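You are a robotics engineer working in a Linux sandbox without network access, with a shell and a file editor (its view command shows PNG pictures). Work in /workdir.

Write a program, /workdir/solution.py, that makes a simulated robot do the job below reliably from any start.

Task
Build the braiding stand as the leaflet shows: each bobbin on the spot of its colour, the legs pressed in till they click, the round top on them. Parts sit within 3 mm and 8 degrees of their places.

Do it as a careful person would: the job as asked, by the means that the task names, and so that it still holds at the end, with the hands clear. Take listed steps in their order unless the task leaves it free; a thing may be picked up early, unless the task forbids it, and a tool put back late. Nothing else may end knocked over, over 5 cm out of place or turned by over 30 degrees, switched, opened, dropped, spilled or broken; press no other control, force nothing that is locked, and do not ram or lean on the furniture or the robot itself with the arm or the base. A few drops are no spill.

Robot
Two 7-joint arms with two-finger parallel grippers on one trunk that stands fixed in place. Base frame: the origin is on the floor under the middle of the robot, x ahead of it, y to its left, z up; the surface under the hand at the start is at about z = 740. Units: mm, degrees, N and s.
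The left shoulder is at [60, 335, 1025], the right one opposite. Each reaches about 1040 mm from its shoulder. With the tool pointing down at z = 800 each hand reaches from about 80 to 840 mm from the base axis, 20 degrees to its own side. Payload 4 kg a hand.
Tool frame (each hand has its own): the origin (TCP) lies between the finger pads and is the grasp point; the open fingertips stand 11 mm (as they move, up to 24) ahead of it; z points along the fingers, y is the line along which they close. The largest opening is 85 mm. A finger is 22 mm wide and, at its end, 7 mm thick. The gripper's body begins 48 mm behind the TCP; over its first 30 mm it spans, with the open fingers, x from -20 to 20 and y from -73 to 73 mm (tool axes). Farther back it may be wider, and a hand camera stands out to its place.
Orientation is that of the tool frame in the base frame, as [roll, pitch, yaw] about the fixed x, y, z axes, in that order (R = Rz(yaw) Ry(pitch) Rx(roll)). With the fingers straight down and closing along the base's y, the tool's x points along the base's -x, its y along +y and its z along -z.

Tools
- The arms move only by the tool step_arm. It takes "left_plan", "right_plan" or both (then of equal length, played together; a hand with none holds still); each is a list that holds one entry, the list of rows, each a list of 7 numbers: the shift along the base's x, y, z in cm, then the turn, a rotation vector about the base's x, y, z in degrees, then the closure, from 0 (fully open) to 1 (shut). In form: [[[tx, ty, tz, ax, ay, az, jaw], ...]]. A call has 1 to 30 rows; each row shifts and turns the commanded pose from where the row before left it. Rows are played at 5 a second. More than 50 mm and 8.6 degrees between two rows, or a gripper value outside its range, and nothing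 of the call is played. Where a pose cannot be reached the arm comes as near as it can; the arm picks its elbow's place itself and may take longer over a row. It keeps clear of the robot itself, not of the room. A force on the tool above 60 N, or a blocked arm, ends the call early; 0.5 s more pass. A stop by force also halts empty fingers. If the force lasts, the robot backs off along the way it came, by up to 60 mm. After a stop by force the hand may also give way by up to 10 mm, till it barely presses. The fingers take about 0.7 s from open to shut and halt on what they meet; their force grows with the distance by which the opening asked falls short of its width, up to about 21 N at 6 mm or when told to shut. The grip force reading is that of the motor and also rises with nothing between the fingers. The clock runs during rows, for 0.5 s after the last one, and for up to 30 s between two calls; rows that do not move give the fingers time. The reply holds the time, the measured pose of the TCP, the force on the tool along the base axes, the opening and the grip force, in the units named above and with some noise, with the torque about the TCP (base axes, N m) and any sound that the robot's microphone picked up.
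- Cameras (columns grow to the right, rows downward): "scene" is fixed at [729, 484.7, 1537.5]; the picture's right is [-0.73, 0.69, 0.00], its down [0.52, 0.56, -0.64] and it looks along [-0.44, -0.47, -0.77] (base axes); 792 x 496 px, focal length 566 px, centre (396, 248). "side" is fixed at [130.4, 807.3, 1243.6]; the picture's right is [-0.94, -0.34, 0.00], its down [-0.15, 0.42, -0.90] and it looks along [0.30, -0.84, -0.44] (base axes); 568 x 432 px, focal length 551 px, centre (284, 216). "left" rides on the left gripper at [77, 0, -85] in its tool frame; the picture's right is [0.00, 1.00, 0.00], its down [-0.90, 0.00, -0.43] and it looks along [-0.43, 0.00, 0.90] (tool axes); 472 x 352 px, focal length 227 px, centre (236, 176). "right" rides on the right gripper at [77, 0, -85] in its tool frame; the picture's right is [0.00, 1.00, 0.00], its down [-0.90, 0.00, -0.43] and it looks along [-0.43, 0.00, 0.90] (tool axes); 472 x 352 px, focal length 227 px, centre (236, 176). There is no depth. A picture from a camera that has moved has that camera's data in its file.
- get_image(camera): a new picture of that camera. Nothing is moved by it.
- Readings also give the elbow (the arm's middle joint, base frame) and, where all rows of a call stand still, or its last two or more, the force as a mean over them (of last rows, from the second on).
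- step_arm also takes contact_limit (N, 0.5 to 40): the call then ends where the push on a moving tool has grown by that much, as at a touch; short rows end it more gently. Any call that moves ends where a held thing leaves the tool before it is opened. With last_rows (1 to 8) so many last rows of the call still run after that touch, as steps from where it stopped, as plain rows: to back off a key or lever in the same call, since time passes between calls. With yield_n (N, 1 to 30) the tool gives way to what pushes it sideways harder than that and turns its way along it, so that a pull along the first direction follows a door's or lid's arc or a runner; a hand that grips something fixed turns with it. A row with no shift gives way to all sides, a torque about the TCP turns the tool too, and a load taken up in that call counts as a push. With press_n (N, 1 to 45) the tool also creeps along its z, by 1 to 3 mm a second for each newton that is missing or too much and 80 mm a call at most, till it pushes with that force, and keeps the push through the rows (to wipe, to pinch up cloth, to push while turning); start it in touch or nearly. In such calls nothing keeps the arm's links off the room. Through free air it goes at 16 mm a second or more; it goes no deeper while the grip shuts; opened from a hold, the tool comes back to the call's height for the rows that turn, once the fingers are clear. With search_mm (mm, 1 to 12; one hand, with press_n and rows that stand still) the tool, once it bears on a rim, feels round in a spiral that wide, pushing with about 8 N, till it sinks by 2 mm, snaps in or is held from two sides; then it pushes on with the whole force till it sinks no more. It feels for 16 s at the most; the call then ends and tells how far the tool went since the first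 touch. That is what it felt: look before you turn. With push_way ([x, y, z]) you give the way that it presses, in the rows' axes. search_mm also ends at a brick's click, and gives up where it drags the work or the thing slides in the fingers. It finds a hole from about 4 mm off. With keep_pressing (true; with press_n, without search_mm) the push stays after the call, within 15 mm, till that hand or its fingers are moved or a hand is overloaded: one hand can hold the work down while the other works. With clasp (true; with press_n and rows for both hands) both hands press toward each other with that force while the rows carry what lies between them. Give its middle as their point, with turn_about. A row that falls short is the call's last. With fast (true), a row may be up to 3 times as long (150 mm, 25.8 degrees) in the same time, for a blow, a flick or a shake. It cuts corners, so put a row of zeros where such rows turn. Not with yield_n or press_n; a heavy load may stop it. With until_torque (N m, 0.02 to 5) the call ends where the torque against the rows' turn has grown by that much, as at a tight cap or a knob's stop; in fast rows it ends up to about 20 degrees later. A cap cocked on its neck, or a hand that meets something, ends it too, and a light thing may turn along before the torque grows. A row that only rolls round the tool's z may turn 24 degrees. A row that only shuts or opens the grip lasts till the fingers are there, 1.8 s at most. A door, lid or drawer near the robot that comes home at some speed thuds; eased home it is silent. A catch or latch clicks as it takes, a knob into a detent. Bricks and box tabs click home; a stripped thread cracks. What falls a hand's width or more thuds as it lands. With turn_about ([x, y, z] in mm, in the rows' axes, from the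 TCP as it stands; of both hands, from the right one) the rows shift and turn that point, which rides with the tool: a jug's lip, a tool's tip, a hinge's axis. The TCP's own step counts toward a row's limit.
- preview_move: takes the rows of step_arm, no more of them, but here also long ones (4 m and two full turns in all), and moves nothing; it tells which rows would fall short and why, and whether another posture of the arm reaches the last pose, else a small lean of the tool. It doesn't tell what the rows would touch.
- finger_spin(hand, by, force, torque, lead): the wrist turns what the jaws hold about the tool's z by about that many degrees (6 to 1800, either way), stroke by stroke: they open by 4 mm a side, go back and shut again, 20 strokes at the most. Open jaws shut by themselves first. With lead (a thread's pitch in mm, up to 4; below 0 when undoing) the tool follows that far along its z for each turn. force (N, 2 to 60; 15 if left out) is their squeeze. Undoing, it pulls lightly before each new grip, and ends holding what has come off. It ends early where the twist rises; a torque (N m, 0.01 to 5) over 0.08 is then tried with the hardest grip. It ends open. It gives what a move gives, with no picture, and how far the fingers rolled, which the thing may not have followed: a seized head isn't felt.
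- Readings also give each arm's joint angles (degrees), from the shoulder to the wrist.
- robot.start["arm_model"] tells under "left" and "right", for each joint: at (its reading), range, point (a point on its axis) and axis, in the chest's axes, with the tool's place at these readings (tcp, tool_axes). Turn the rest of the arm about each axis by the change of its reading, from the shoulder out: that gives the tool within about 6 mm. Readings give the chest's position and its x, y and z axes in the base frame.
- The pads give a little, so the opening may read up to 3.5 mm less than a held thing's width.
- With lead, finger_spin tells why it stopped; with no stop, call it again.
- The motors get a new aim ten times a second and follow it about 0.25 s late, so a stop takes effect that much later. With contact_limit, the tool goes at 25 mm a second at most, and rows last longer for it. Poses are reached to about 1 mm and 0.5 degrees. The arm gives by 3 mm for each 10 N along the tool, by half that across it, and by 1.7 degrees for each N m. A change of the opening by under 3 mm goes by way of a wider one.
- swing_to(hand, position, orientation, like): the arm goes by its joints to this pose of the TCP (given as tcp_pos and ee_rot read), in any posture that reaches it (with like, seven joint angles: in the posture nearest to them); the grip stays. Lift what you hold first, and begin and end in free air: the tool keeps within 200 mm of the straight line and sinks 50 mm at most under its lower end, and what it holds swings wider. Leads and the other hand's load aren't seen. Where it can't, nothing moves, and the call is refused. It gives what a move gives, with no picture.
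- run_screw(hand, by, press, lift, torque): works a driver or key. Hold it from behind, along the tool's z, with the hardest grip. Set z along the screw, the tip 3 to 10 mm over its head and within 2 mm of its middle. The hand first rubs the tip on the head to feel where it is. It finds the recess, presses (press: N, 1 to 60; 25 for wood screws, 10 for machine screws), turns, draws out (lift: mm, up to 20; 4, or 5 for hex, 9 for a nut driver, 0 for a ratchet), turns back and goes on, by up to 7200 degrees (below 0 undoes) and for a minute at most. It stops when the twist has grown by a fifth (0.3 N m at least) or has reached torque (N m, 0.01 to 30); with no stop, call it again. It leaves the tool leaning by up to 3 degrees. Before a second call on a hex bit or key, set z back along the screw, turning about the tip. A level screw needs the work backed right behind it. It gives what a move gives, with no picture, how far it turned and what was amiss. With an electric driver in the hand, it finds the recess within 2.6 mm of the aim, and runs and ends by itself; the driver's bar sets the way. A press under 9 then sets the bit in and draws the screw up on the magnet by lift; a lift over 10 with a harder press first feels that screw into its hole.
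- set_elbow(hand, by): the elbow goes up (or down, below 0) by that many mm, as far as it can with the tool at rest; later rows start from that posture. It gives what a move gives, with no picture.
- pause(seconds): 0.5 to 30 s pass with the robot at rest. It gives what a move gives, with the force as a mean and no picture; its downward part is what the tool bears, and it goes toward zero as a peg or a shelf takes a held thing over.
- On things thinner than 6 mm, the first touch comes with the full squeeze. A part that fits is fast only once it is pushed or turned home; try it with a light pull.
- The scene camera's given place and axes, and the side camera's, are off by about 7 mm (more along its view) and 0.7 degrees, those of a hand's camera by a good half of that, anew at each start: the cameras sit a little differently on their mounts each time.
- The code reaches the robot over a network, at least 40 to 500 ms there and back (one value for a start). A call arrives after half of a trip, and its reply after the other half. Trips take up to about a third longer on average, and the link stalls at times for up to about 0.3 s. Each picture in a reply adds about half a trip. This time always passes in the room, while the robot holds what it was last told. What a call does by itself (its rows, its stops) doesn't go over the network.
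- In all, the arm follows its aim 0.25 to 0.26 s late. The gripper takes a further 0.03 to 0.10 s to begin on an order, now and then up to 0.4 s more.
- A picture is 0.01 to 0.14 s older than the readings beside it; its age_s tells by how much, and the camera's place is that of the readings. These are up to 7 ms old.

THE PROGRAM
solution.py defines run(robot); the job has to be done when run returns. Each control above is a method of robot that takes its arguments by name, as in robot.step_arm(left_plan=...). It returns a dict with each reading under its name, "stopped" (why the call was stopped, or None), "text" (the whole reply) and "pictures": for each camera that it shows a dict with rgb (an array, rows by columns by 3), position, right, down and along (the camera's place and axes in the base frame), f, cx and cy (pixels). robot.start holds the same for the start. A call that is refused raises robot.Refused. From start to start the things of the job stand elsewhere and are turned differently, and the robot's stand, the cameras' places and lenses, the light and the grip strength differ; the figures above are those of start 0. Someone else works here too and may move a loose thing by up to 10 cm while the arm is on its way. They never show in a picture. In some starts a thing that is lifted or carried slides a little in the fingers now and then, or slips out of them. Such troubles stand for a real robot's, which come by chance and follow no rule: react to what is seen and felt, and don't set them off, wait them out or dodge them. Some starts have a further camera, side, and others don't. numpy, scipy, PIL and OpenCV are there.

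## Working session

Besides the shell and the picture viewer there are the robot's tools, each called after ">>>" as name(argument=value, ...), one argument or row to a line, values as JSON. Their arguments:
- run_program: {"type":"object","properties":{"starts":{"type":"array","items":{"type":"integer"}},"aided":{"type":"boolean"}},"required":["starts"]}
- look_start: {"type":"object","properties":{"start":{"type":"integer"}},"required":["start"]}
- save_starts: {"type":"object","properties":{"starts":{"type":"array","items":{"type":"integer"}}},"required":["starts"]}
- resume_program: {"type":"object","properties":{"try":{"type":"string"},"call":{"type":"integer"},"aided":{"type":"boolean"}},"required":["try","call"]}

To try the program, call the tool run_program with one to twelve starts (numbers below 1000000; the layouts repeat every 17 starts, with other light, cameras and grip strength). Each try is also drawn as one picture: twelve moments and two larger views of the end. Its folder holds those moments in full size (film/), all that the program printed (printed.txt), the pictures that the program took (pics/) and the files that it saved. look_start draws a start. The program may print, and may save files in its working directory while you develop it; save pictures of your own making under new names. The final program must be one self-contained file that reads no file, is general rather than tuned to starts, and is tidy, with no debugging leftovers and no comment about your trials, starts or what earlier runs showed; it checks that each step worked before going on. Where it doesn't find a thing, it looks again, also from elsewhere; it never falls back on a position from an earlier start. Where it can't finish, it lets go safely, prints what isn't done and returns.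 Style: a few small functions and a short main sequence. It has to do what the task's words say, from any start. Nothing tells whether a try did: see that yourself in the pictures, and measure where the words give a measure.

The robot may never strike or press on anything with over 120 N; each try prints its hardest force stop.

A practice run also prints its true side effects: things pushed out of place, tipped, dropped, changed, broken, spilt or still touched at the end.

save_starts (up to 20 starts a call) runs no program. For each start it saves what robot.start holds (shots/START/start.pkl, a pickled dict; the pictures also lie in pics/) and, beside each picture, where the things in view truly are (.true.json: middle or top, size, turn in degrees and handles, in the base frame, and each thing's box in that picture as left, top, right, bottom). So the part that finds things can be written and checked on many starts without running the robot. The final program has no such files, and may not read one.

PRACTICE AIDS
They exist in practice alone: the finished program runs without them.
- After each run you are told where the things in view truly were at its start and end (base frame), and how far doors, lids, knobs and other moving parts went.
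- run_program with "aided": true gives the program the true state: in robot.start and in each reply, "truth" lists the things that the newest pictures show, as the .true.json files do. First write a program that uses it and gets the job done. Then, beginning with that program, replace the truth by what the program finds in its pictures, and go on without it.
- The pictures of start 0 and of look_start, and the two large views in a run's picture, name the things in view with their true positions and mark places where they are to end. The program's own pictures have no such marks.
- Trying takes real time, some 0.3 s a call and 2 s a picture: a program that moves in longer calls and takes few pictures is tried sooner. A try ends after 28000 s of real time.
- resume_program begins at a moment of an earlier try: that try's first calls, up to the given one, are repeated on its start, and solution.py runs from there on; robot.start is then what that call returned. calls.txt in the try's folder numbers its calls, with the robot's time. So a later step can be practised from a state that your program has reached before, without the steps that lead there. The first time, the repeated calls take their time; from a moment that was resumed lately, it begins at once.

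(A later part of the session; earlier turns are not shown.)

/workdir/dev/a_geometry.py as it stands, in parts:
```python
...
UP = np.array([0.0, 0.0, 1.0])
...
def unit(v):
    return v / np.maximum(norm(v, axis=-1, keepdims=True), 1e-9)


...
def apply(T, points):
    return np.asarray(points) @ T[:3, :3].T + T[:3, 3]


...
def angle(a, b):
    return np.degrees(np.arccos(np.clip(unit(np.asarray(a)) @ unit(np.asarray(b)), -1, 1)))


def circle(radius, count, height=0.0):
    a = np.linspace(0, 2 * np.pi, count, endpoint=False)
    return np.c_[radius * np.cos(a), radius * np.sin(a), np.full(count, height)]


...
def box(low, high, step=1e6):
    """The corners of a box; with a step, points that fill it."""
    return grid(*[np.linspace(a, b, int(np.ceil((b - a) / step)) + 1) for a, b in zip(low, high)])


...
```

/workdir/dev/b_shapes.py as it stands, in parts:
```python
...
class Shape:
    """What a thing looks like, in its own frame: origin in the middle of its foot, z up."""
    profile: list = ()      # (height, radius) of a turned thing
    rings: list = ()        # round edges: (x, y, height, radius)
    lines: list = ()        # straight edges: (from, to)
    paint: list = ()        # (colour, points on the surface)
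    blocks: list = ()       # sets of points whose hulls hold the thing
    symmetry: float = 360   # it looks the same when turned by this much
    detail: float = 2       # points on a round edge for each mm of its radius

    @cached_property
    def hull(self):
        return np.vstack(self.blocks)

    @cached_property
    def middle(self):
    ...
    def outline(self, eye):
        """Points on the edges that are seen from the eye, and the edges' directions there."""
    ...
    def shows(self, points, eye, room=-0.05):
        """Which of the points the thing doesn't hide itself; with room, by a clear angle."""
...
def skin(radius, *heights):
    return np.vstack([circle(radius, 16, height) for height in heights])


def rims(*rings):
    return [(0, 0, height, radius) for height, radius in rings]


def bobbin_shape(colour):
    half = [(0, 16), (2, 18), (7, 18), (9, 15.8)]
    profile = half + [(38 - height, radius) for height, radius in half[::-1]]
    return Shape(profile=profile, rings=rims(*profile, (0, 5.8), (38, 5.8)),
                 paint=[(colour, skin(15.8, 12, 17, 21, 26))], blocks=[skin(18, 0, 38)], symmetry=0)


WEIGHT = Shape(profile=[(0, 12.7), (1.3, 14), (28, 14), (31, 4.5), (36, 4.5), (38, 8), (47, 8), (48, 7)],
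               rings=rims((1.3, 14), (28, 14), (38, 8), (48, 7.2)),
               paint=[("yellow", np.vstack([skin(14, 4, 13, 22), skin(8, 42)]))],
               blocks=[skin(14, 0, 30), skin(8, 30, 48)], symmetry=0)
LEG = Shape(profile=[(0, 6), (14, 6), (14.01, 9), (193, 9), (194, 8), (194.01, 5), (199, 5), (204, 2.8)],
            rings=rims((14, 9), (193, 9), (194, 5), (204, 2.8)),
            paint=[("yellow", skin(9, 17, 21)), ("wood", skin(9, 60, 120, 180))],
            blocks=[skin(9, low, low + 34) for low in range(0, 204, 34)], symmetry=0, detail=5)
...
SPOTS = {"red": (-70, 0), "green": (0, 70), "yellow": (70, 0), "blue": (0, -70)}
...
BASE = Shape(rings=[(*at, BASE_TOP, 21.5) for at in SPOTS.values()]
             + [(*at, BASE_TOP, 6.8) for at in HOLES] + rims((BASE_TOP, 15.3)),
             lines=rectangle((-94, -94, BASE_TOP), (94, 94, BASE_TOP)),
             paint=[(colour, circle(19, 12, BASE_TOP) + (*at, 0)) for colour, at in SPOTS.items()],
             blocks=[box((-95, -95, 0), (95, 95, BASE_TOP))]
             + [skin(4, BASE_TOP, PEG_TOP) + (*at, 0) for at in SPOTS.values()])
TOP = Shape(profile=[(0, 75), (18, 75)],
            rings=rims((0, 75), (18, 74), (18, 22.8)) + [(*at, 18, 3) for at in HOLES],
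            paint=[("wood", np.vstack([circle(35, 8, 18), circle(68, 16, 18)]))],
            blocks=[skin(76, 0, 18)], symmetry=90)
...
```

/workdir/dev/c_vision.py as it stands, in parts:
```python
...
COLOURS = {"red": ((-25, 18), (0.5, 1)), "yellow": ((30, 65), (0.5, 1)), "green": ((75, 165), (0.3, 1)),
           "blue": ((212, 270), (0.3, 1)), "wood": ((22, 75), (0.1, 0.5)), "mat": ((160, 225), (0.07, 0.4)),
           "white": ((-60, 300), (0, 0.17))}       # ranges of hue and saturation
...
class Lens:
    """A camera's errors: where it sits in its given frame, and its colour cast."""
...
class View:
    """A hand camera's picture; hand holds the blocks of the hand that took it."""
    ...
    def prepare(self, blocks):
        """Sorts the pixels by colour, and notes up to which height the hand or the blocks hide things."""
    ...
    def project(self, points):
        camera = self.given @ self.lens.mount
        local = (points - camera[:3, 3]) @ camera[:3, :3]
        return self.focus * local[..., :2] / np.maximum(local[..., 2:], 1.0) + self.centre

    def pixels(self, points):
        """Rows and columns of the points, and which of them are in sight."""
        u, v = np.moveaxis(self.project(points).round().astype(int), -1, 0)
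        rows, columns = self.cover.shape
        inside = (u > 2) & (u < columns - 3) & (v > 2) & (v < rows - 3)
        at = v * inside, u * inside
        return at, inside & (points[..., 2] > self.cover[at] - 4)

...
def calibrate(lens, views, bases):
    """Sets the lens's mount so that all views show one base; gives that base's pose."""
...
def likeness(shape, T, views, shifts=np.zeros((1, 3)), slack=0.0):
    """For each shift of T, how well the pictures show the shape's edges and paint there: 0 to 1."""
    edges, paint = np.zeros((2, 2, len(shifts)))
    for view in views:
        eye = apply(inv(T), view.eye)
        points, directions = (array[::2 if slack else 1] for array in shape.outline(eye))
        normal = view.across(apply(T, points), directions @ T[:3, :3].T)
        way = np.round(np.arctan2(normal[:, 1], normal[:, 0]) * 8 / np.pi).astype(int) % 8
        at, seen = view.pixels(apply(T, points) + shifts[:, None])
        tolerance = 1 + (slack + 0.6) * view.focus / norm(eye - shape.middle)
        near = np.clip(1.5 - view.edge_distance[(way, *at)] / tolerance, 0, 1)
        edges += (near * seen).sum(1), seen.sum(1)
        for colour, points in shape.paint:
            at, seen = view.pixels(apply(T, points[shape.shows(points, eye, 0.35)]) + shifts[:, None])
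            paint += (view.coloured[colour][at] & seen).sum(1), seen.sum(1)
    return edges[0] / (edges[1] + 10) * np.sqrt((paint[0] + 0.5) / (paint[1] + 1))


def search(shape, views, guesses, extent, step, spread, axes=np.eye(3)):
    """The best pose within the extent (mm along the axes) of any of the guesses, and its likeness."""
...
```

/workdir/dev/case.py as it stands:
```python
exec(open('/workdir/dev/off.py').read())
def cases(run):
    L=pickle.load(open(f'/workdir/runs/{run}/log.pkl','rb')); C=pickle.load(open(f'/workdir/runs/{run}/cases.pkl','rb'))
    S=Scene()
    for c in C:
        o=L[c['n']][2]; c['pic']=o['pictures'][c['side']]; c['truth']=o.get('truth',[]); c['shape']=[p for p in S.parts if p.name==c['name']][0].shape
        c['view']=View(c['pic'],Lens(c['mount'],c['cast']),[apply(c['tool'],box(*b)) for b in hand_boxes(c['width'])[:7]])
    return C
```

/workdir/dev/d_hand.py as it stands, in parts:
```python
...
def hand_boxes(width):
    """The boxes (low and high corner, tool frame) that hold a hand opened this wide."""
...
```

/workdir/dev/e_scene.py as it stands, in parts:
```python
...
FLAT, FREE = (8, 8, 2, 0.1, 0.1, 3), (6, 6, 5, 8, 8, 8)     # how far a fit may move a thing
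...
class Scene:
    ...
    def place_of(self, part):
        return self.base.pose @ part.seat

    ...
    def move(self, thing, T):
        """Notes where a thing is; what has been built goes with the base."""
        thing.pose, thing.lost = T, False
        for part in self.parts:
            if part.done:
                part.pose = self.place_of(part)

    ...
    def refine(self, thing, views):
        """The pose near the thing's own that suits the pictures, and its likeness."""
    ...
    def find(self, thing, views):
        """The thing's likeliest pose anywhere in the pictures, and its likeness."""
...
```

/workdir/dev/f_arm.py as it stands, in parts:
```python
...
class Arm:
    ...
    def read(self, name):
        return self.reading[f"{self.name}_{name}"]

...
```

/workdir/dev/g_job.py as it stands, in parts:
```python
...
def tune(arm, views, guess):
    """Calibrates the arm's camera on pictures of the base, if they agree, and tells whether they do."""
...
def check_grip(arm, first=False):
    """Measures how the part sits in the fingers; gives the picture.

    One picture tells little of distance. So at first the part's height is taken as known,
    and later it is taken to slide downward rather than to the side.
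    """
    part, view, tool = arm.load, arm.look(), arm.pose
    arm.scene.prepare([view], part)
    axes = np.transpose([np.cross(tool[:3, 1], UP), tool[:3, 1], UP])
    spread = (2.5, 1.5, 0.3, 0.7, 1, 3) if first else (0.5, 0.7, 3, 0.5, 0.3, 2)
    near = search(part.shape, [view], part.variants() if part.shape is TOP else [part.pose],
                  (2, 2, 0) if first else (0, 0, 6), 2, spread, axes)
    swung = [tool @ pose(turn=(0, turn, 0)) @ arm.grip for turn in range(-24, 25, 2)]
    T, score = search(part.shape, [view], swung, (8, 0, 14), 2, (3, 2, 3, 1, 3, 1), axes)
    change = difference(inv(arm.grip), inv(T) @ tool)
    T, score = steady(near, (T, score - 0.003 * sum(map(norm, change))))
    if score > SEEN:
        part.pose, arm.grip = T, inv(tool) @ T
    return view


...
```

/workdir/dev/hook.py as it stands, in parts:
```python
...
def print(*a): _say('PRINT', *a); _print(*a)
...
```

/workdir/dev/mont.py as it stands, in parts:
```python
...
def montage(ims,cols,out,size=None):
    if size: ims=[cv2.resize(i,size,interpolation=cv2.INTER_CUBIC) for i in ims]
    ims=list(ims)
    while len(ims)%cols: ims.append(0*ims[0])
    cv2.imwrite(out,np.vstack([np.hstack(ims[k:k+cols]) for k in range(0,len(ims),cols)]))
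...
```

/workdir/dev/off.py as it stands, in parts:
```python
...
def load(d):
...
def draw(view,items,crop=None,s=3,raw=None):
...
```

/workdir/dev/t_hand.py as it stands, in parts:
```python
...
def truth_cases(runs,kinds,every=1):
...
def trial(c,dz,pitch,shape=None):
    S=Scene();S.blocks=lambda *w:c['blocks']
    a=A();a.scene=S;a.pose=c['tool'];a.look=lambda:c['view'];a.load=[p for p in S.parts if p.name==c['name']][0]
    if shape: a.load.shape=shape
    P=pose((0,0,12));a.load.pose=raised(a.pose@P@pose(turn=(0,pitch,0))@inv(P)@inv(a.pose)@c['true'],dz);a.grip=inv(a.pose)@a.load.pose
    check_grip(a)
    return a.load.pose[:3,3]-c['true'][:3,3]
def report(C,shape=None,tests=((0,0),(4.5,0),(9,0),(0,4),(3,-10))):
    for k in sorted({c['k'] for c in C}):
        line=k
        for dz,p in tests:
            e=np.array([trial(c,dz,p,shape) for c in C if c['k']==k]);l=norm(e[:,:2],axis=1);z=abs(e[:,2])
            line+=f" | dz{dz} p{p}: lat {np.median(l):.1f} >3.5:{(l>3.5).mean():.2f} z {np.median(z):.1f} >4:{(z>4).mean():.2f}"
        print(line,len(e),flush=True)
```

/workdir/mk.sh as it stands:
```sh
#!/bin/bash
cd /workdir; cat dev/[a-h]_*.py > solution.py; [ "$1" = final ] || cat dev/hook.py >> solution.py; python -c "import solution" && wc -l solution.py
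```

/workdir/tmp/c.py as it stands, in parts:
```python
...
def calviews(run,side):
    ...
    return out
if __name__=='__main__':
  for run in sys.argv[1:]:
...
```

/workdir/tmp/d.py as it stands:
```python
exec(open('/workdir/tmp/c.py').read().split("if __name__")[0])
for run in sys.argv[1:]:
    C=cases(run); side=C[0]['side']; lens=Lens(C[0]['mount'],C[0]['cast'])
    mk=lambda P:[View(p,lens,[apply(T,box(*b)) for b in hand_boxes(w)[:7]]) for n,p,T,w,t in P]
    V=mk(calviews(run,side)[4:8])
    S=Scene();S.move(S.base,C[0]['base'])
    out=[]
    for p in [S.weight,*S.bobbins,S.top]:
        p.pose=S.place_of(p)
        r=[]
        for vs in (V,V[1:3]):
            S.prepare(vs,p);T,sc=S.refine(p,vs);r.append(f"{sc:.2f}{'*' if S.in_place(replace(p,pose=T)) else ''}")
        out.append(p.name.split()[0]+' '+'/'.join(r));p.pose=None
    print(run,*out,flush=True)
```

```bash
cd /workdir && cat > tmp/e.py <<'E'
exec(open('/workdir/tmp/c.py').read().split("if __name__")[0])
import collections
for run in sys.argv[1:]:
    C=cases(run)
    for side in ('left','right'):
        cs=[c for c in C if c['side']==side]
        if not cs: continue
        lens=Lens(cs[0]['mount'],cs[0]['cast']);H=collections.defaultdict(list)
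        for k,(n,p,T,w,tr) in enumerate(calviews(run,side)[:30]):
            v=View(p,lens,[apply(T,box(*b)) for b in hand_boxes(w)[:7]])
            hsv=cv2.cvtColor(np.float32(v.rgb/lens.cast),cv2.COLOR_RGB2HSV);hsv[...,0]=(hsv[...,0]+60)%360-60
            def add(key,pts):
                at,seen=v.pixels(pts)
                if seen.all(): H[key].append(np.r_[np.median(hsv[at],0),v.coloured['wood'][at].mean()])
            for t in tr:
                if 'bobbin' in t['name'] and t['tilt']==0: add('end',circle(11.5,12,19)+t['centre'])
            if k<8:
                for c,at in SPOTS.items(): add('empty',apply(cs[0]['base'],circle(11.5,12,58)+(*at,0)))
                add('walnut',apply(cs[0]['base'],circle(11.5,12,20)+(70,70,0)))
        print(run,side,*[f"\n   {k} n{len(x)} hue {np.percentile(np.array(x)[:,0],(5,50,95))} sat {np.percentile(np.array(x)[:,1],(5,50,95))} val {np.percentile(np.array(x)[:,2],(5,50,95)).round()} wood {np.percentile(np.array(x)[:,3],(5,25,50,95))}" for k,x in sorted(H.items())])
E
python tmp/e.py 013_start5 013_start4 013_start8 013_start9 013_start12 013_start14
```

```text
013_start5 left 
   empty n20 hue [  2.37  38.63 218.6 ] sat [0.24 0.37 0.68] val [ 94. 123. 174.] wood [0.   0.   0.21 0.59] 
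   end n17 hue [35.7  38.97 42.69] sat [0.25 0.31 0.38] val [ 79. 172. 206.] wood [1. 1. 1. 1.] 
   walnut n6 hue [21.71 22.42 23.07] sat [0.19 0.3  0.33] val [102. 116. 132.] wood [0.44 0.5  0.54 0.88]
013_start5 right 
   empty n22 hue [  2.64  42.56 229.06] sat [0.19 0.3  0.68] val [129. 162. 217.] wood [0.   0.   0.25 0.58] 
   end n38 hue [35.42 39.11 57.05] sat [0.22 0.32 0.41] val [ 97. 220. 234.] wood [0.83 1.   1.   1.  ] 
   walnut n6 hue [22.21 22.47 23.1 ] sat [0.24 0.28 0.35] val [130. 138. 146.] wood [0.58 0.6  0.67 0.92]
013_start4 left 
   empty n20 hue [  4.    42.45 201.34] sat [0.21 0.33 0.64] val [ 99. 128. 166.] wood [0.   0.   0.25 0.58] 
   end n40 hue [36.93 40.23 44.61] sat [0.18 0.31 0.41] val [ 75. 203. 225.] wood [1. 1. 1. 1.] 
   walnut n5 hue [20.49 23.16 23.46] sat [0.26 0.33 0.35] val [113. 119. 130.] wood [0.3  0.83 0.83 0.9 ]
013_start4 right 
   empty n22 hue [  5.61  42.55 222.42] sat [0.21 0.38 0.75] val [126. 153. 220.] wood [0.   0.08 0.17 0.5 ] 
   end n54 hue [36.71 39.05 45.49] sat [0.21 0.3  0.4 ] val [174. 229. 254.] wood [1. 1. 1. 1.] 
   walnut n6 hue [21.59 22.38 22.84] sat [0.29 0.32 0.33] val [132. 138. 150.] wood [0.38 0.52 0.62 0.73]
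013_start8 left 
   empty n19 hue [  7.77  46.51 209.72] sat [0.2  0.27 0.61] val [131. 159. 207.] wood [0.   0.04 0.33 0.59] 
   end n37 hue [38.47 47.03 68.99] sat [0.14 0.22 0.37] val [162. 218. 252.] wood [0.72 1.   1.   1.  ] 
   walnut n6 hue [22.48 24.65 24.92] sat [0.16 0.28 0.31] val [137. 155. 166.] wood [0.71 0.85 0.96 1.  ]
013_start8 right 
   empty n22 hue [  2.49  46.36 229.39] sat [0.18 0.29 0.62] val [141. 173. 231.] wood [0.   0.   0.12 0.58] 
   end n32 hue [36.91 46.54 99.07] sat [0.11 0.24 0.4 ] val [ 74. 221. 256.] wood [0.   0.56 1.   1.  ] 
   walnut n6 hue [22.21 22.93 23.68] sat [0.21 0.25 0.31] val [145. 157. 168.] wood [0.54 0.71 0.83 1.  ]
013_start9 left 
   empty n20 hue [  2.98  32.46 217.23] sat [0.2  0.27 0.62] val [147. 173. 202.] wood [0.   0.   0.12 0.51] 
   end n37 hue [36.3  38.25 49.89] sat [0.2  0.31 0.37] val [131. 246. 253.] wood [1. 1. 1. 1.] 
   walnut n6 hue [19.39 21.4  22.58] sat [0.19 0.27 0.32] val [150. 157. 176.] wood [0.08 0.33 0.33 0.77]
013_start9 right 
   empty n20 hue [  0.34  41.11 227.76] sat [0.2  0.32 0.64] val [134. 158. 192.] wood [0.   0.   0.08 0.5 ] 
   end n34 hue [35.48 38.26 43.29] sat [0.22 0.31 0.41] val [139. 225. 244.] wood [0.92 1.   1.   1.  ] 
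   walnut n5 hue [21.07 21.99 23.01] sat [0.23 0.28 0.33] val [140. 148. 167.] wood [0.25 0.25 0.5  0.97]
013_start12 left 
   empty n23 hue [  2.89  46.89 204.67] sat [0.21 0.34 0.64] val [100. 125. 164.] wood [0.   0.04 0.17 0.91] 
   end n49 hue [38.39 40.25 44.19] sat [0.24 0.3  0.39] val [ 75. 185. 212.] wood [1. 1. 1. 1.] 
   walnut n6 hue [21.97 22.87 24.26] sat [0.21 0.32 0.38] val [102. 108. 126.] wood [0.48 0.69 0.79 0.96]
013_start12 right 
   empty n21 hue [  2.53  49.85 228.78] sat [0.21 0.36 0.62] val [141. 176. 214.] wood [0.   0.   0.17 0.5 ] 
   end n36 hue [37.44 41.17 65.71] sat [0.09 0.29 0.4 ] val [ 95. 239. 253.] wood [0.44 1.   1.   1.  ] 
   walnut n5 hue [23.33 23.6  23.86] sat [0.24 0.27 0.33] val [150. 158. 165.] wood [0.77 0.83 0.92 1.  ]
013_start14 left 
   empty n29 hue [  4.01  45.82 227.44] sat [0.2  0.43 0.66] val [108. 124. 178.] wood [0.   0.   0.08 0.97] 
   end n29 hue [37.47 39.7  40.66] sat [0.25 0.32 0.37] val [127. 192. 223.] wood [1. 1. 1. 1.] 
   walnut n7 hue [21.49 22.76 24.46] sat [0.24 0.31 0.4 ] val [109. 119. 125.] wood [0.33 0.38 0.67 0.97]
013_start14 right 
   empty n19 hue [  3.41  36.22 228.45] sat [0.2  0.34 0.65] val [119. 144. 187.] wood [0.   0.04 0.17 0.34] 
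   end n21 hue [32.44 36.65 37.33] sat [0.17 0.32 0.4 ] val [154. 215. 240.] wood [1. 1. 1. 1.] 
   walnut n5 hue [20.63 21.69 23.22] sat [0.31 0.34 0.4 ] val [136. 138. 144.] wood [0.08 0.08 0.42 0.9 ]
```

```bash
cd /workdir && python - <<'E'
p='/workdir/dev/b_shapes.py';s=open(p).read()
s=s.replace("    paint: list = ()        # (colour, points on the surface)\n","    paint: list = ()        # (colour, points on the surface)\n    bare: list = ()         # likewise, for bare faces that tell it from things of its colour\n")
s=s.replace('''                 paint=[(colour, skin(15.8, 12, 17, 21, 26))], blocks=[skin(18, 0, 38)], symmetry=0)''','''                 paint=[(colour, skin(15.8, 12, 17, 21, 26))], bare=[("wood", skin(11.5, 0, 38))],
                 blocks=[skin(18, 0, 38)], symmetry=0)''')
open(p,'w').write(s)
p='/workdir/dev/c_vision.py';s=open(p).read()
s=s.replace('"wood": ((22, 75), (0.1, 0.5))','"wood": ((28, 100), (0.08, 0.5))')
s=s.replace("    edges, paint = np.zeros((2, 2, len(shifts)))","    edges, paint, bare = np.zeros((3, 2, len(shifts)))")
s=s.replace('''        for colour, points in shape.paint:
            at, seen = view.pixels(apply(T, points[shape.shows(points, eye, 0.35)]) + shifts[:, None])
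            paint += (view.coloured[colour][at] & seen).sum(1), seen.sum(1)
    return edges[0] / (edges[1] + 10) * np.sqrt((paint[0] + 0.5) / (paint[1] + 1))''','''        for tally, faces in ((paint, shape.paint), (bare, shape.bare)):
            for colour, points in faces:
                at, seen = view.pixels(apply(T, points[shape.shows(points, eye, 0.35)]) + shifts[:, None])
                tally += (view.coloured[colour][at] & seen).sum(1), seen.sum(1)
    return edges[0] / (edges[1] + 10) * np.sqrt((paint[0] + 0.5) / (paint[1] + 1) * (bare[0] + 2) / (bare[1] + 2))''')
open(p,'w').write(s)
E
python tmp/d.py 013_start5 013_start4 013_start8 013_start9 013_start12 013_start14
cat > tmp/v.py <<'E'
exec(open('/workdir/tmp/c.py').read().split("if __name__")[0])
ims=[]
for run in ('013_start12','013_start14'):
    C=cases(run); side=C[0]['side']; lens=Lens(C[0]['mount'],C[0]['cast'])
    P=calviews(run,side)[4:8]
    V=[View(p,lens,[apply(T,box(*b)) for b in hand_boxes(w)[:7]]) for n,p,T,w,t in P]
    S=Scene();S.move(S.base,C[0]['base']);p=S.weight;p.pose=S.place_of(p);S.prepare(V,p);T,sc=S.refine(p,V)
    ims+=[draw(v,[(WEIGHT,T)],crop=40,s=5,raw=q[1]) for v,q in zip(V,P)]
montage(ims,4,'tmp/a.png')
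E
python tmp/v.py
```

```text
013_start5 counterweight 0.36/0.21 red 0.06/0.08 green 0.17/0.14* yellow 0.10/0.20 blue 0.07*/0.09* round 0.13/0.12
013_start4 counterweight 0.39/0.30 red 0.05/0.09 green 0.19/0.17 yellow 0.19/0.21 blue 0.08*/0.09* round 0.14/0.15
013_start8 counterweight 0.37/0.35 red 0.06/0.07* green 0.16/0.14 yellow 0.16/0.14 blue 0.08/0.13* round 0.15/0.15
013_start9 counterweight 0.40/0.24 red 0.06/0.07 green 0.15/0.14 yellow 0.12/0.17 blue 0.08/0.13 round 0.16/0.15
013_start12 counterweight 0.39/0.35 red 0.07/0.07 green 0.23/0.14 yellow 0.12/0.10 blue 0.10/0.12 round 0.15/0.14
013_start14 counterweight 0.38/0.41 red 0.08/0.08 green 0.13*/0.25 yellow 0.10/0.11 blue 0.10/0.10 round 0.12/0.12
```

View /workdir/tmp/a.png

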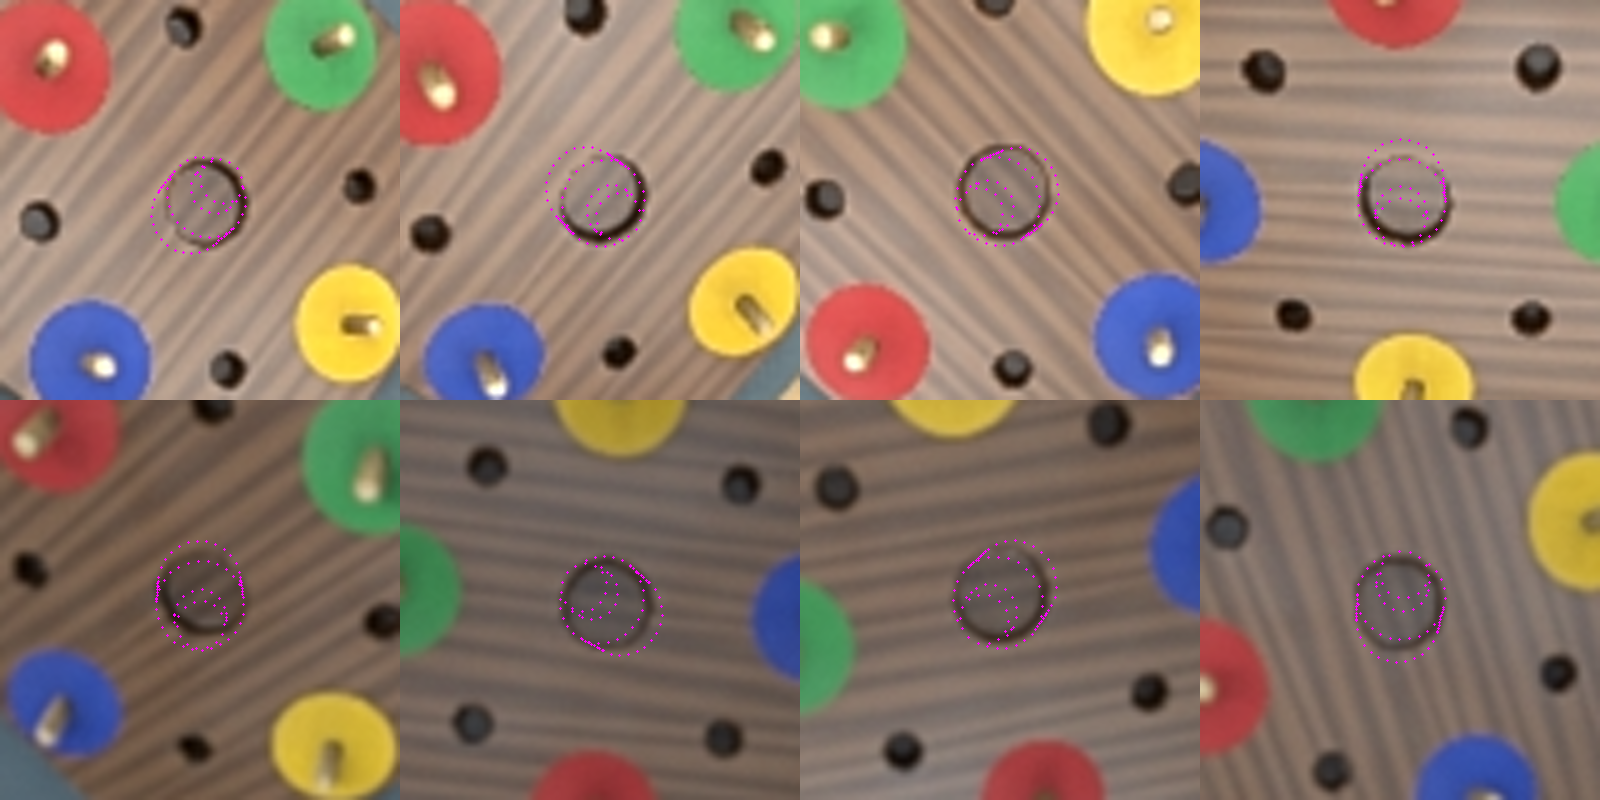

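```bash
cd /workdir && python - <<'E'
p='/workdir/dev/b_shapes.py';s=open(p).read()
s=s.replace('np.vstack([skin(14, 4, 13, 22), skin(8, 42)])','np.vstack([skin(14, 4, 13, 22), skin(11, 29), skin(8, 42)])')
open(p,'w').write(s)
E
cat > dev/t_find.py <<'E'
exec(open('/workdir/tmp/c.py').read().split("if __name__")[0])
class A: pass
def survey_views(run):
    S=Scene();V=[];arms={}
    for side in ('right','left'):
        a=A();a.scene=S;a.lens=Lens();P=calviews(run,side)[:8];arms[side]=a
        vs=[View(p,a.lens,[apply(T,box(*b)) for b in hand_boxes(w)[:7]]) for n,p,T,w,t in P]
        T,sc=max((S.find(S.base,[v]) for v in vs[:4]),key=lambda p:p[1])
        ok=tune(a,vs[4:],T);V+=vs
        if not ok: print('TUNE FAILED')
    truth=[t for side in arms for q in calviews(run,side)[:8] for t in q[4]]
    return S,V,truth
if __name__=='__main__':
  for run in sys.argv[1:]:
    S,V,truth=survey_views(run);out=[]
    for th in S.things[1:]:
        T,sc=S.find(th,V);S.move(th,T);key=th.name.split()[0]
        tt=[t for t in truth if key in t['name']]
        if th.kind and tt:
            t=min(tt,key=lambda t:norm(th.middle-t['centre']));out.append(f"{key[:5]} {sc:.2f} e{norm(th.middle-t['centre']):.0f} t{abs(angle(T[:3,2],UP)-t['tilt']):.0f}")
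        else: out.append(f"{key[:5]} {sc:.2f}")
    print(run,'|'.join(out),flush=True)
E
python tmp/d.py 013_start5 013_start14; export OMP_NUM_THREADS=1; (python dev/t_find.py 013_start{4,5,8,9} 012_start2 > tmp/o1.txt 2>&1 &  python dev/t_find.py 013_start{12,14} 012_start{1,3,6} > tmp/o2.txt 2>&1; wait); cat tmp/o1.txt tmp/o2.txt
```

```text
013_start5 counterweight 0.05/0.05* red 0.06/0.08 green 0.17/0.14* yellow 0.10/0.20 blue 0.07*/0.09* round 0.13/0.12
013_start14 counterweight 0.06/0.09 red 0.08/0.08 green 0.13*/0.25 yellow 0.10/0.11 blue 0.10/0.10 round 0.12/0.12
013_start4 board 0.64|leafl 0.57|round 0.78 e3 t1|leg 0.72 e1 t0|leg 0.73 e1 t0|leg 0.73 e1 t0|leg 0.70 e1 t0|red 0.72 e3 t4|green 0.74 e2 t4|yello 0.69 e2 t0|blue 0.59 e1 t4|count 0.56 e1 t1
013_start5 board 0.63|leafl 0.83|round 0.78 e2 t1|leg 0.77 e2 t1|leg 0.75 e1 t1|leg 0.74 e1 t1|leg 0.71 e1 t1|red 0.64 e3 t2|green 0.69 e2 t4|yello 0.72 e2 t1|blue 0.48 e2 t10|count 0.62 e1 t1
013_start8 board 0.61|leafl 0.79|round 0.77 e2 t1|leg 0.77 e1 t0|leg 0.74 e1 t0|leg 0.74 e1 t0|leg 0.74 e1 t0|red 0.54 e3 t3|green 0.59 e3 t3|yello 0.55 e2 t2|blue 0.47 e2 t3|count 0.50 e1 t1
013_start9 board 0.61|leafl 0.76|round 0.76 e1 t1|leg 0.73 e1 t0|leg 0.72 e1 t0|leg 0.70 e2 t0|leg 0.67 e1 t0|red 0.74 e2 t2|green 0.66 e2 t2|yello 0.51 e2 t0|blue 0.64 e3 t7|count 0.61 e1 t0
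012_start2 board 0.61|leafl 0.69|round 0.76 e2 t1|leg 0.78 e2 t0|leg 0.73 e1 t0|leg 0.71 e1 t0|leg 0.73 e1 t0|red 0.64 e2 t2|green 0.73 e3 t2|yello 0.68 e1 t2|blue 0.50 e1 t2|count 0.53 e1 t0
013_start12 board 0.61|leafl 0.76|round 0.70 e4 t0|leg 0.71 e1 t0|leg 0.70 e1 t1|leg 0.70 e1 t0|leg 0.68 e1 t1|red 0.62 e3 t2|green 0.61 e4 t4|yello 0.71 e2 t0|blue 0.55 e2 t2|count 0.52 e3 t2
013_start14 board 0.58|leafl 0.53|round 0.73 e2 t1|leg 0.64 e1 t0|leg 0.68 e1 t0|leg 0.66 e2 t0|leg 0.71 e2 t1|red 0.48 e3 t4|green 0.51 e3 t1|yello 0.70 e2 t1|blue 0.51 e3 t5|count 0.61 e2 t2
012_start1 board 0.62|leafl 0.84|round 0.79 e2 t1|leg 0.74 e2 t0|leg 0.71 e2 t0|leg 0.68 e2 t0|leg 0.69 e3 t0|red 0.56 e2 t2|green 0.70 e2 t2|yello 0.68 e2 t1|blue 0.45 e1 t1|count 0.55 e1 t1
012_start3 board 0.65|leafl 0.79|round 0.72 e2 t1|leg 0.72 e2 t0|leg 0.73 e2 t0|leg 0.71 e2 t0|leg 0.68 e2 t0|red 0.56 e2 t2|green 0.65 e1 t2|yello 0.69 e1 t1|blue 0.57 e1 t3|count 0.57 e2 t1
012_start6 board 0.66|leafl 0.81|round 0.78 e1 t1|leg 0.74 e1 t0|leg 0.74 e1 t0|leg 0.73 e1 t0|leg 0.74 e1 t0|red 0.70 e2 t5|green 0.57 e3 t2|yello 0.71 e2 t2|blue 0.68 e2 t1|count 0.59 e1 t1
```

```bash
cd /workdir && ./mk.sh && cat > tmp/w.py <<'E'
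exec(open('/workdir/dev/t_hand.py').read())
exec(open('/workdir/tmp/c.py').read().split("if __name__")[0].split('\n',1)[1])
_cases=cases
def cases(run):
    C=_cases(run)
    for side in ('left','right'):
        cs=[c for c in C if c['side']==side]
        near=[c for c in cs if not c.get('first') and c['shape'] not in (LEG,TOP)][:6:2]
        if len(near)<2:
            C=[c for c in C if c['side']!=side];continue
        lens=Lens(cs[0]['mount'].copy(),cs[0]['cast'])
        V=[View(p,lens,[apply(T,box(*b)) for b in hand_boxes(w)[:7]]) for n,p,T,w,t in calviews(run,side)[4:8]]
        for c in cs: c['view'].lens=lens
        for c in near: c['view'].prepare(c['blocks']+[apply(c['tool']@c['grip'],b) for b in c['shape'].blocks])
        V+=[c['view'] for c in near]
        calibrate(lens,V,[search(BASE,[v],[cs[0]['base']],(6,6,0),3,FLAT)[0] for v in V])
    return C
if __name__=='__main__':
    C=truth_cases([f'012_start{s}' for s in (1,2,3,6,7,8)]+[f'013_start{s}' for s in (4,8,9,12,14)],['leg'],2)
    pickle.dump([{k:v for k,v in c.items() if k not in('view','shape')}|{'mount':c['view'].lens.mount} for c in C],open('tmp/legs.pkl','wb'))
    report(C,None,((0,0),(4.5,0),(9,0),(0,4)))
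E
OMP_NUM_THREADS=1 python tmp/w.py
```

```text
1247 solution.py
leg | dz0 p0: lat 0.3 >3.5:0.03 z 0.5 >4:0.07 | dz4.5 p0: lat 0.3 >3.5:0.04 z 0.5 >4:0.05 | dz9 p0: lat 1.3 >3.5:0.23 z 3.0 >4:0.33 | dz0 p4: lat 3.2 >3.5:0.40 z 2.1 >4:0.36 111
```

```bash
cd /workdir && cat > tmp/w2.py <<'E'
exec(open('/workdir/dev/t_hand.py').read())
C=pickle.load(open('tmp/legs.pkl','rb'))
for c in C:
    c['shape']=LEG;c['view']=View(c['pic'],Lens(c['mount'],c['cast']),[apply(c['tool'],box(*b)) for b in hand_boxes(c['width'])[:7]])
_st=steady;R={}
def steady(a,b):
    R['a'],R['b']=a,b;return _st(a,b)
if __name__=='__main__':
  for dz,p in ((0,0),(4.5,0),(9,0),(0,2),(0,4),(3,-10)):
    rows=[]
    for c in C:
        trial(c,dz,p)
        rows.append([R['a'][1],R['b'][1]]+[f for k in 'ab' for e in [R[k][0][:3,3]-c['true'][:3,3]] for f in (norm(e[:2]),e[2])])
    r=np.array(rows)
    print(dz,p,'near',np.percentile(r[:,0],(2,10,50,90)),'far',np.percentile(r[:,1],(2,10,50,90)),'gain',np.percentile(r[:,1]-r[:,0],(10,50,90,98)),'near lat>3',(r[:,2]>3).mean().round(2),'z>4',(abs(r[:,3])>4).mean().round(2),'far lat>3',(r[:,4]>3).mean().round(2))
    if p==0 and dz==0:
        for c,x in zip(C,r):
            if x[2]>2.5 or abs(x[3])>4 or x[1]>x[0]+.08: print('  ',c['run'],c['n'],x)
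E
OMP_NUM_THREADS=1 python tmp/w2.py
```

```text
0 0 near [0.41 0.48 0.63 0.72] far [0.46 0.53 0.64 0.73] gain [-0.03  0.    0.06  0.1 ] near lat>3 0.0 z>4 0.04 far lat>3 0.58
   012_start1 195 [ 0.47  0.53  0.95 -5.72  5.76 -5.88]
   012_start1 199 [ 0.47  0.53  0.76 -6.05  1.59 -0.9 ]
   012_start1 229 [ 0.59  0.63  1.12  5.82  4.22 -4.5 ]
   012_start2 216 [ 0.41  0.66  0.86  1.46  1.8  -3.3 ]
   012_start2 322 [ 0.42  0.46  0.18  5.55  5.27 -5.57]
   012_start6 290 [ 0.37  0.46  0.75 -3.25  2.61  3.61]
   013_start4 195 [ 0.29  0.42  0.15  0.17  5.84 -6.67]
   013_start4 242 [0.46 0.55 0.6  2.77 1.29 6.28]
   013_start4 253 [0.66 0.75 0.57 3.04 3.16 2.17]
   013_start9 324 [ 0.51  0.6   0.23  2.09  4.32 -6.43]
   013_start12 216 [ 0.5   0.59  0.06 -0.52  4.22 -4.56]
4.5 0 near [0.46 0.51 0.63 0.72] far [0.44 0.53 0.63 0.72] gain [-0.03  0.01  0.06  0.1 ] near lat>3 0.0 z>4 0.03 far lat>3 0.6
9 0 near [0.39 0.45 0.56 0.63] far [0.5  0.54 0.63 0.72] gain [0.01 0.09 0.15 0.23] near lat>3 0.0 z>4 0.2 far lat>3 0.65
0 2 near [0.33 0.42 0.52 0.62] far [0.44 0.54 0.64 0.73] gain [0.06 0.12 0.18 0.21] near lat>3 1.0 z>4 0.02 far lat>3 0.54
0 4 near [0.31 0.38 0.48 0.55] far [0.45 0.54 0.64 0.72] gain [0.09 0.16 0.23 0.28] near lat>3 1.0 z>4 0.03 far lat>3 0.54
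3 -10 near [0.2  0.29 0.39 0.48] far [0.43 0.5  0.61 0.71] gain [0.11 0.2  0.31 0.39] near lat>3 1.0 z>4 0.85 far lat>3 0.54
```

```bash
cd /workdir && python - <<'E'
p='/workdir/dev/g_job.py';s=open(p).read()
s=s.replace('''    T, score = search(part.shape, [view], swung, (8, 0, 14), 2, (3, 2, 3, 1, 3, 1), axes)
''','''    aside = 0 if part.shape is LEG else 8
    T, score = search(part.shape, [view], swung, (aside, 0, 14), 2, (0.3 + aside / 3, 2, 3, 1, 2, 1), axes)
''')
open(p,'w').write(s)
E
OMP_NUM_THREADS=1 python tmp/w2.py
```

```text
0 0 near [0.41 0.48 0.63 0.72] far [0.46 0.52 0.64 0.73] gain [-0.01  0.01  0.06  0.1 ] near lat>3 0.0 z>4 0.04 far lat>3 0.48
   012_start1 195 [ 0.47  0.52  0.95 -5.72  6.58  1.04]
   012_start1 199 [ 0.47  0.52  0.76 -6.05  1.35 -9.71]
   012_start1 229 [0.59 0.6  1.12 5.82 1.88 7.12]
   012_start2 216 [0.41 0.51 0.86 1.46 5.13 1.25]
   012_start2 322 [0.42 0.51 0.18 5.55 4.33 0.4 ]
   012_start6 290 [ 0.37  0.45  0.75 -3.25  4.44 -0.21]
   013_start4 195 [ 0.29  0.42  0.15  0.17 24.51  3.09]
   013_start4 242 [ 0.46  0.55  0.6   2.77 18.57  6.08]
   013_start4 253 [ 0.66  0.76  0.57  3.04  4.41 -0.38]
   013_start12 216 [ 0.5   0.58  0.06 -0.52  5.24 -0.04]
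   013_start14 258 [ 0.53  0.61  0.15  0.24  4.38 -0.69]
4.5 0 near [0.46 0.51 0.63 0.72] far [0.46 0.51 0.63 0.73] gain [-0.02  0.    0.05  0.09] near lat>3 0.0 z>4 0.03 far lat>3 0.51
9 0 near [0.39 0.45 0.56 0.63] far [0.45 0.51 0.62 0.72] gain [-0.    0.07  0.13  0.21] near lat>3 0.0 z>4 0.2 far lat>3 0.49
0 2 near [0.33 0.42 0.52 0.62] far [0.46 0.51 0.63 0.72] gain [0.04 0.1  0.17 0.19] near lat>3 1.0 z>4 0.02 far lat>3 0.46
0 4 near [0.31 0.38 0.48 0.55] far [0.47 0.51 0.63 0.72] gain [0.08 0.15 0.21 0.29] near lat>3 1.0 z>4 0.03 far lat>3 0.39
3 -10 near [0.2  0.29 0.39 0.48] far [0.42 0.46 0.61 0.69] gain [0.11 0.19 0.31 0.36] near lat>3 1.0 z>4 0.85 far lat>3 0.52
```

```bash
cd /workdir && cat > tmp/v.py <<'E'
exec(open('/workdir/tmp/w2.py').read().split("if __name__")[0])
ims=[];prof=[]
zs=np.arange(-10,70,1.)
for c in C:
    v=c['view'];T=c['true'];e=apply(inv(T),v.eye);d=unit(e*(1,1,0))*9
    if angle(c['tool'][:3,2],-T[:3,2])>5: continue
    pts=apply(T,d+zs[:,None]*UP)
    prof.append(cv2.remap(v.rgb,np.float32(v.project(pts))[None],None,cv2.INTER_CUBIC)[0])
for c in C[::7]:
    trial(c,0,0);v=c['view']
    o=v.project(apply(c['true'],UP*20)).round()-16
    im=cv2.resize(cv2.warpAffine(c['pic']['rgb'][...,::-1].copy(),np.array([[1,0,-o[0]],[0,1,-o[1]]],float),(32,32)),None,fx=10,fy=10,interpolation=cv2.INTER_CUBIC)
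    for T,col in ((c['true'],(0,255,0)),(R['b'][0],(255,0,255))):
        p,_=LEG.outline(apply(inv(T),v.eye))
        for u in (v.project(apply(T,p))-o+.5)*10-.5: cv2.circle(im,tuple(int(round(x)) for x in u),1,col,-1)
    ims.append(im)
montage(ims[:15],5,'tmp/a.png')
P=np.array(prof);m=P.mean(0)
for z,x in list(zip(zs,m))[::2]: print(z,x.round(),end=' | ')
E
OMP_NUM_THREADS=1 python tmp/v.py
```

```text
-10.0 [93. 77. 64.] | -8.0 [92. 76. 63.] | -6.0 [91. 76. 63.] | -4.0 [90. 74. 62.] | -2.0 [88. 73. 61.] | 0.0 [86. 71. 59.] | 2.0 [84. 69. 57.] | 4.0 [81. 66. 54.] | 6.0 [78. 63. 50.] | 8.0 [77. 61. 47.] | 10.0 [78. 60. 44.] | 12.0 [80. 61. 41.] | 14.0 [84. 62. 39.] | 16.0 [86. 63. 36.] | 18.0 [89. 64. 32.] | 20.0 [93. 68. 30.] | 22.0 [104.  77.  34.] | 24.0 [122.  96.  47.] | 26.0 [144. 119.  67.] | 28.0 [160. 134.  81.] | 30.0 [159. 134.  81.] | 32.0 [151. 126.  75.] | 34.0 [142. 117.  69.] | 36.0 [136. 110.  66.] | 38.0 [134. 108.  67.] | 40.0 [136. 109.  70.] | 42.0 [137. 110.  71.] | 44.0 [137. 111.  72.] | 46.0 [138. 111.  72.] | 48.0 [139. 112.  73.] | 50.0 [140. 113.  73.] | 52.0 [140. 113.  74.] | 54.0 [141. 114.  74.] | 56.0 [141. 114.  75.] | 58.0 [142. 115.  75.] | 60.0 [142. 115.  75.] | 62.0 [142. 115.  75.] | 64.0 [142. 115.  75.] | 66.0 [142. 115.  75.] | 68.0 [142. 115.  75.] | 
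```

View /workdir/tmp/a.png

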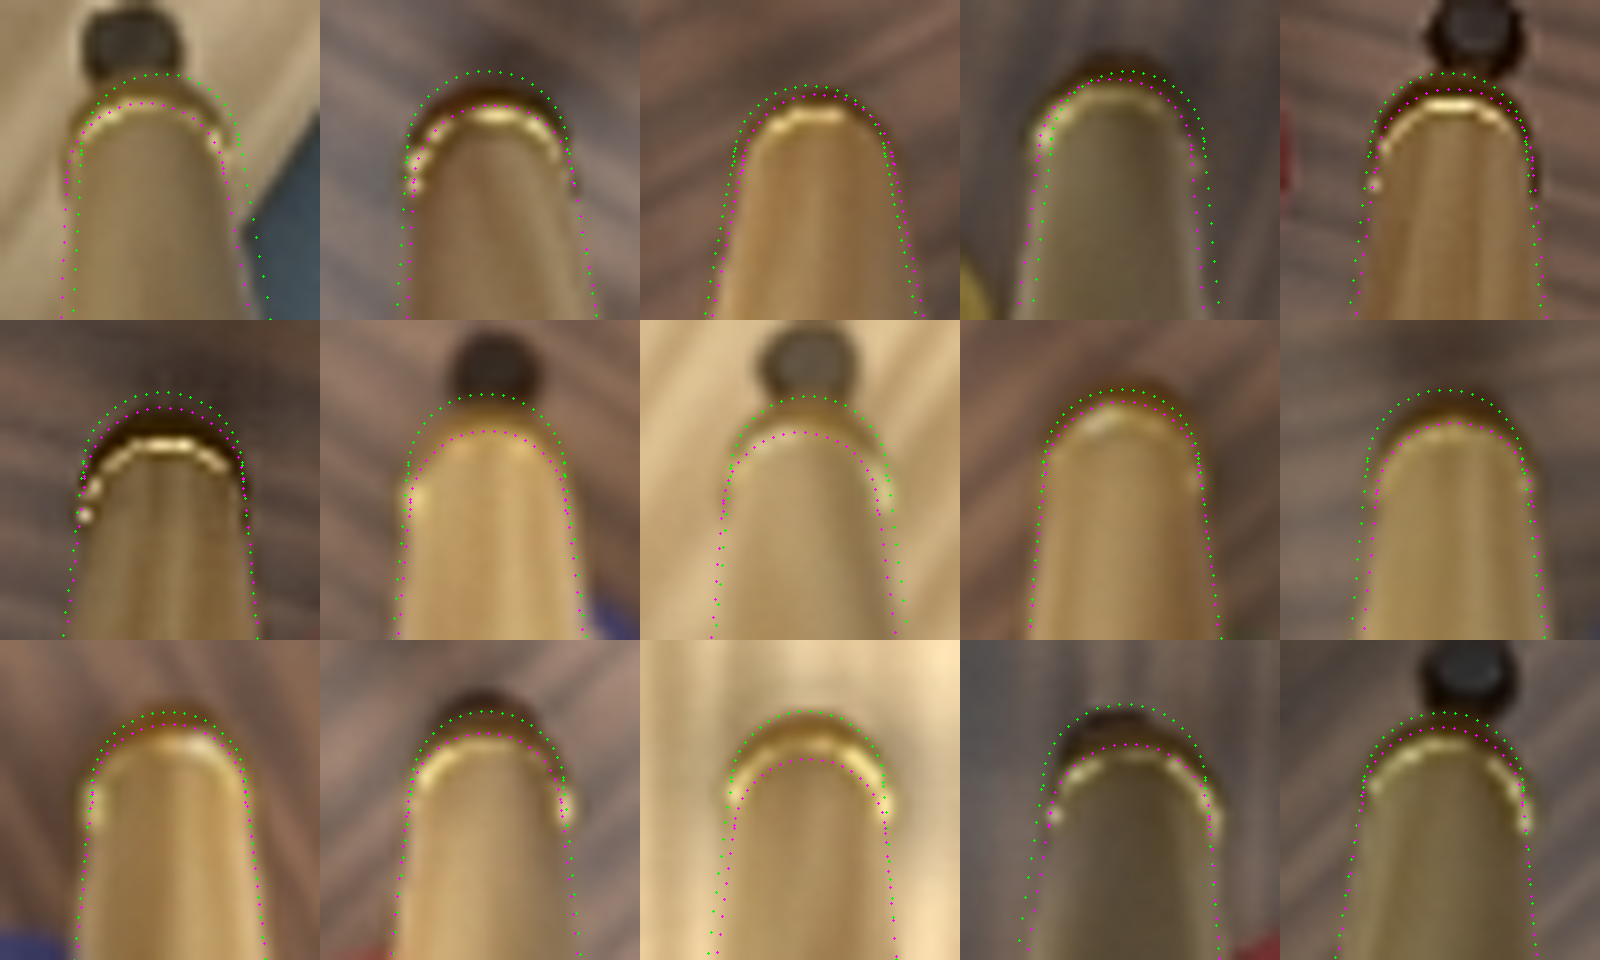

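```bash
cd /workdir && cat > tmp/w3.py <<'E'
src2=open('/workdir/tmp/w2.py').read()
exec(src2.split("if __name__")[0])
for k in sys.argv[1:]:
    LEG.rings=rims(*{'a':[(24.5,9)],'b':[(14,9),(24.5,9)],'c':[(14,9.3),(24.5,9.3)],'d':[(24,9.3)]}[k],(193,9),(194,5),(204,2.8));LEG.__dict__.pop('fixed_edges',None)
    print(k)
    for dz,p in ((0,0),(4.5,0),(0,2),(3,-10)):
        rows=[]
        for c in C:
            e=trial(c,dz,p)
            rows.append([R['a'][1],R['b'][1]]+[f for k in 'ab' for e in [R[k][0][:3,3]-c['true'][:3,3]] for f in (norm(e[:2]),e[2])]+[norm(e[:2])])
        r=np.array(rows)
        print(dz,p,'near',np.percentile(r[:,0],(2,10,50)),'gain',np.percentile(r[:,1]-r[:,0],(10,50,90,98)),'near lat',np.percentile(r[:,2],(50,95)),'z>4',(abs(r[:,3])>4).mean().round(2),'far lat>3',(r[:,4]>3).mean().round(2),'final>3',(r[:,6]>3).mean().round(2),flush=True)
E
export OMP_NUM_THREADS=1; (python tmp/w3.py a c > tmp/o1.txt & python tmp/w3.py b d > tmp/o2.txt; wait); cat tmp/o1.txt tmp/o2.txt
```

```text
a
0 0 near [0.43 0.5  0.65] gain [-0.02 -0.    0.04  0.11] near lat [0.32 0.91] z>4 0.03 far lat>3 0.3 final>3 0.03
4.5 0 near [0.44 0.5  0.64] gain [-0.02 -0.01  0.03  0.1 ] near lat [0.34 0.91] z>4 0.02 far lat>3 0.3 final>3 0.03
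0 2 near [0.38 0.47 0.58] gain [0.   0.04 0.12 0.15] near lat [5.77 6.06] z>4 0.03 far lat>3 0.32 final>3 0.77
3 -10 near [0.21 0.3  0.4 ] gain [0.11 0.2  0.3  0.36] near lat [29.53 29.94] z>4 0.86 far lat>3 0.23 final>3 0.25
c
0 0 near [0.42 0.51 0.66] gain [-0.03 -0.    0.04  0.09] near lat [0.36 1.03] z>4 0.05 far lat>3 0.28 final>3 0.04
4.5 0 near [0.42 0.52 0.66] gain [-0.03 -0.01  0.03  0.1 ] near lat [0.35 1.03] z>4 0.04 far lat>3 0.29 final>3 0.04
0 2 near [0.34 0.43 0.53] gain [0.05 0.13 0.2  0.24] near lat [5.82 6.04] z>4 0.02 far lat>3 0.25 final>3 0.42
3 -10 near [0.19 0.28 0.39] gain [0.13 0.22 0.32 0.38] near lat [29.5  29.91] z>4 0.83 far lat>3 0.47 final>3 0.47
b
0 0 near [0.42 0.51 0.65] gain [-0.02 -0.    0.04  0.06] near lat [0.36 0.98] z>4 0.04 far lat>3 0.32 final>3 0.02
4.5 0 near [0.42 0.51 0.66] gain [-0.02 -0.01  0.03  0.09] near lat [0.33 1.  ] z>4 0.03 far lat>3 0.32 final>3 0.03
0 2 near [0.34 0.44 0.53] gain [0.05 0.11 0.18 0.21] near lat [5.78 6.03] z>4 0.02 far lat>3 0.23 final>3 0.42
3 -10 near [0.18 0.27 0.38] gain [0.14 0.24 0.33 0.39] near lat [29.51 29.94] z>4 0.86 far lat>3 0.41 final>3 0.41
d
0 0 near [0.41 0.51 0.65] gain [-0.02 -0.    0.05  0.12] near lat [0.33 0.99] z>4 0.04 far lat>3 0.24 final>3 0.04
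4.5 0 near [0.4  0.51 0.65] gain [-0.03 -0.01  0.03  0.1 ] near lat [0.34 0.95] z>4 0.02 far lat>3 0.24 final>3 0.04
0 2 near [0.34 0.46 0.57] gain [0.   0.06 0.13 0.18] near lat [5.81 6.05] z>4 0.02 far lat>3 0.29 final>3 0.7
3 -10 near [0.22 0.3  0.4 ] gain [0.11 0.2  0.31 0.36] near lat [29.54 29.96] z>4 0.83 far lat>3 0.28 final>3 0.31
```

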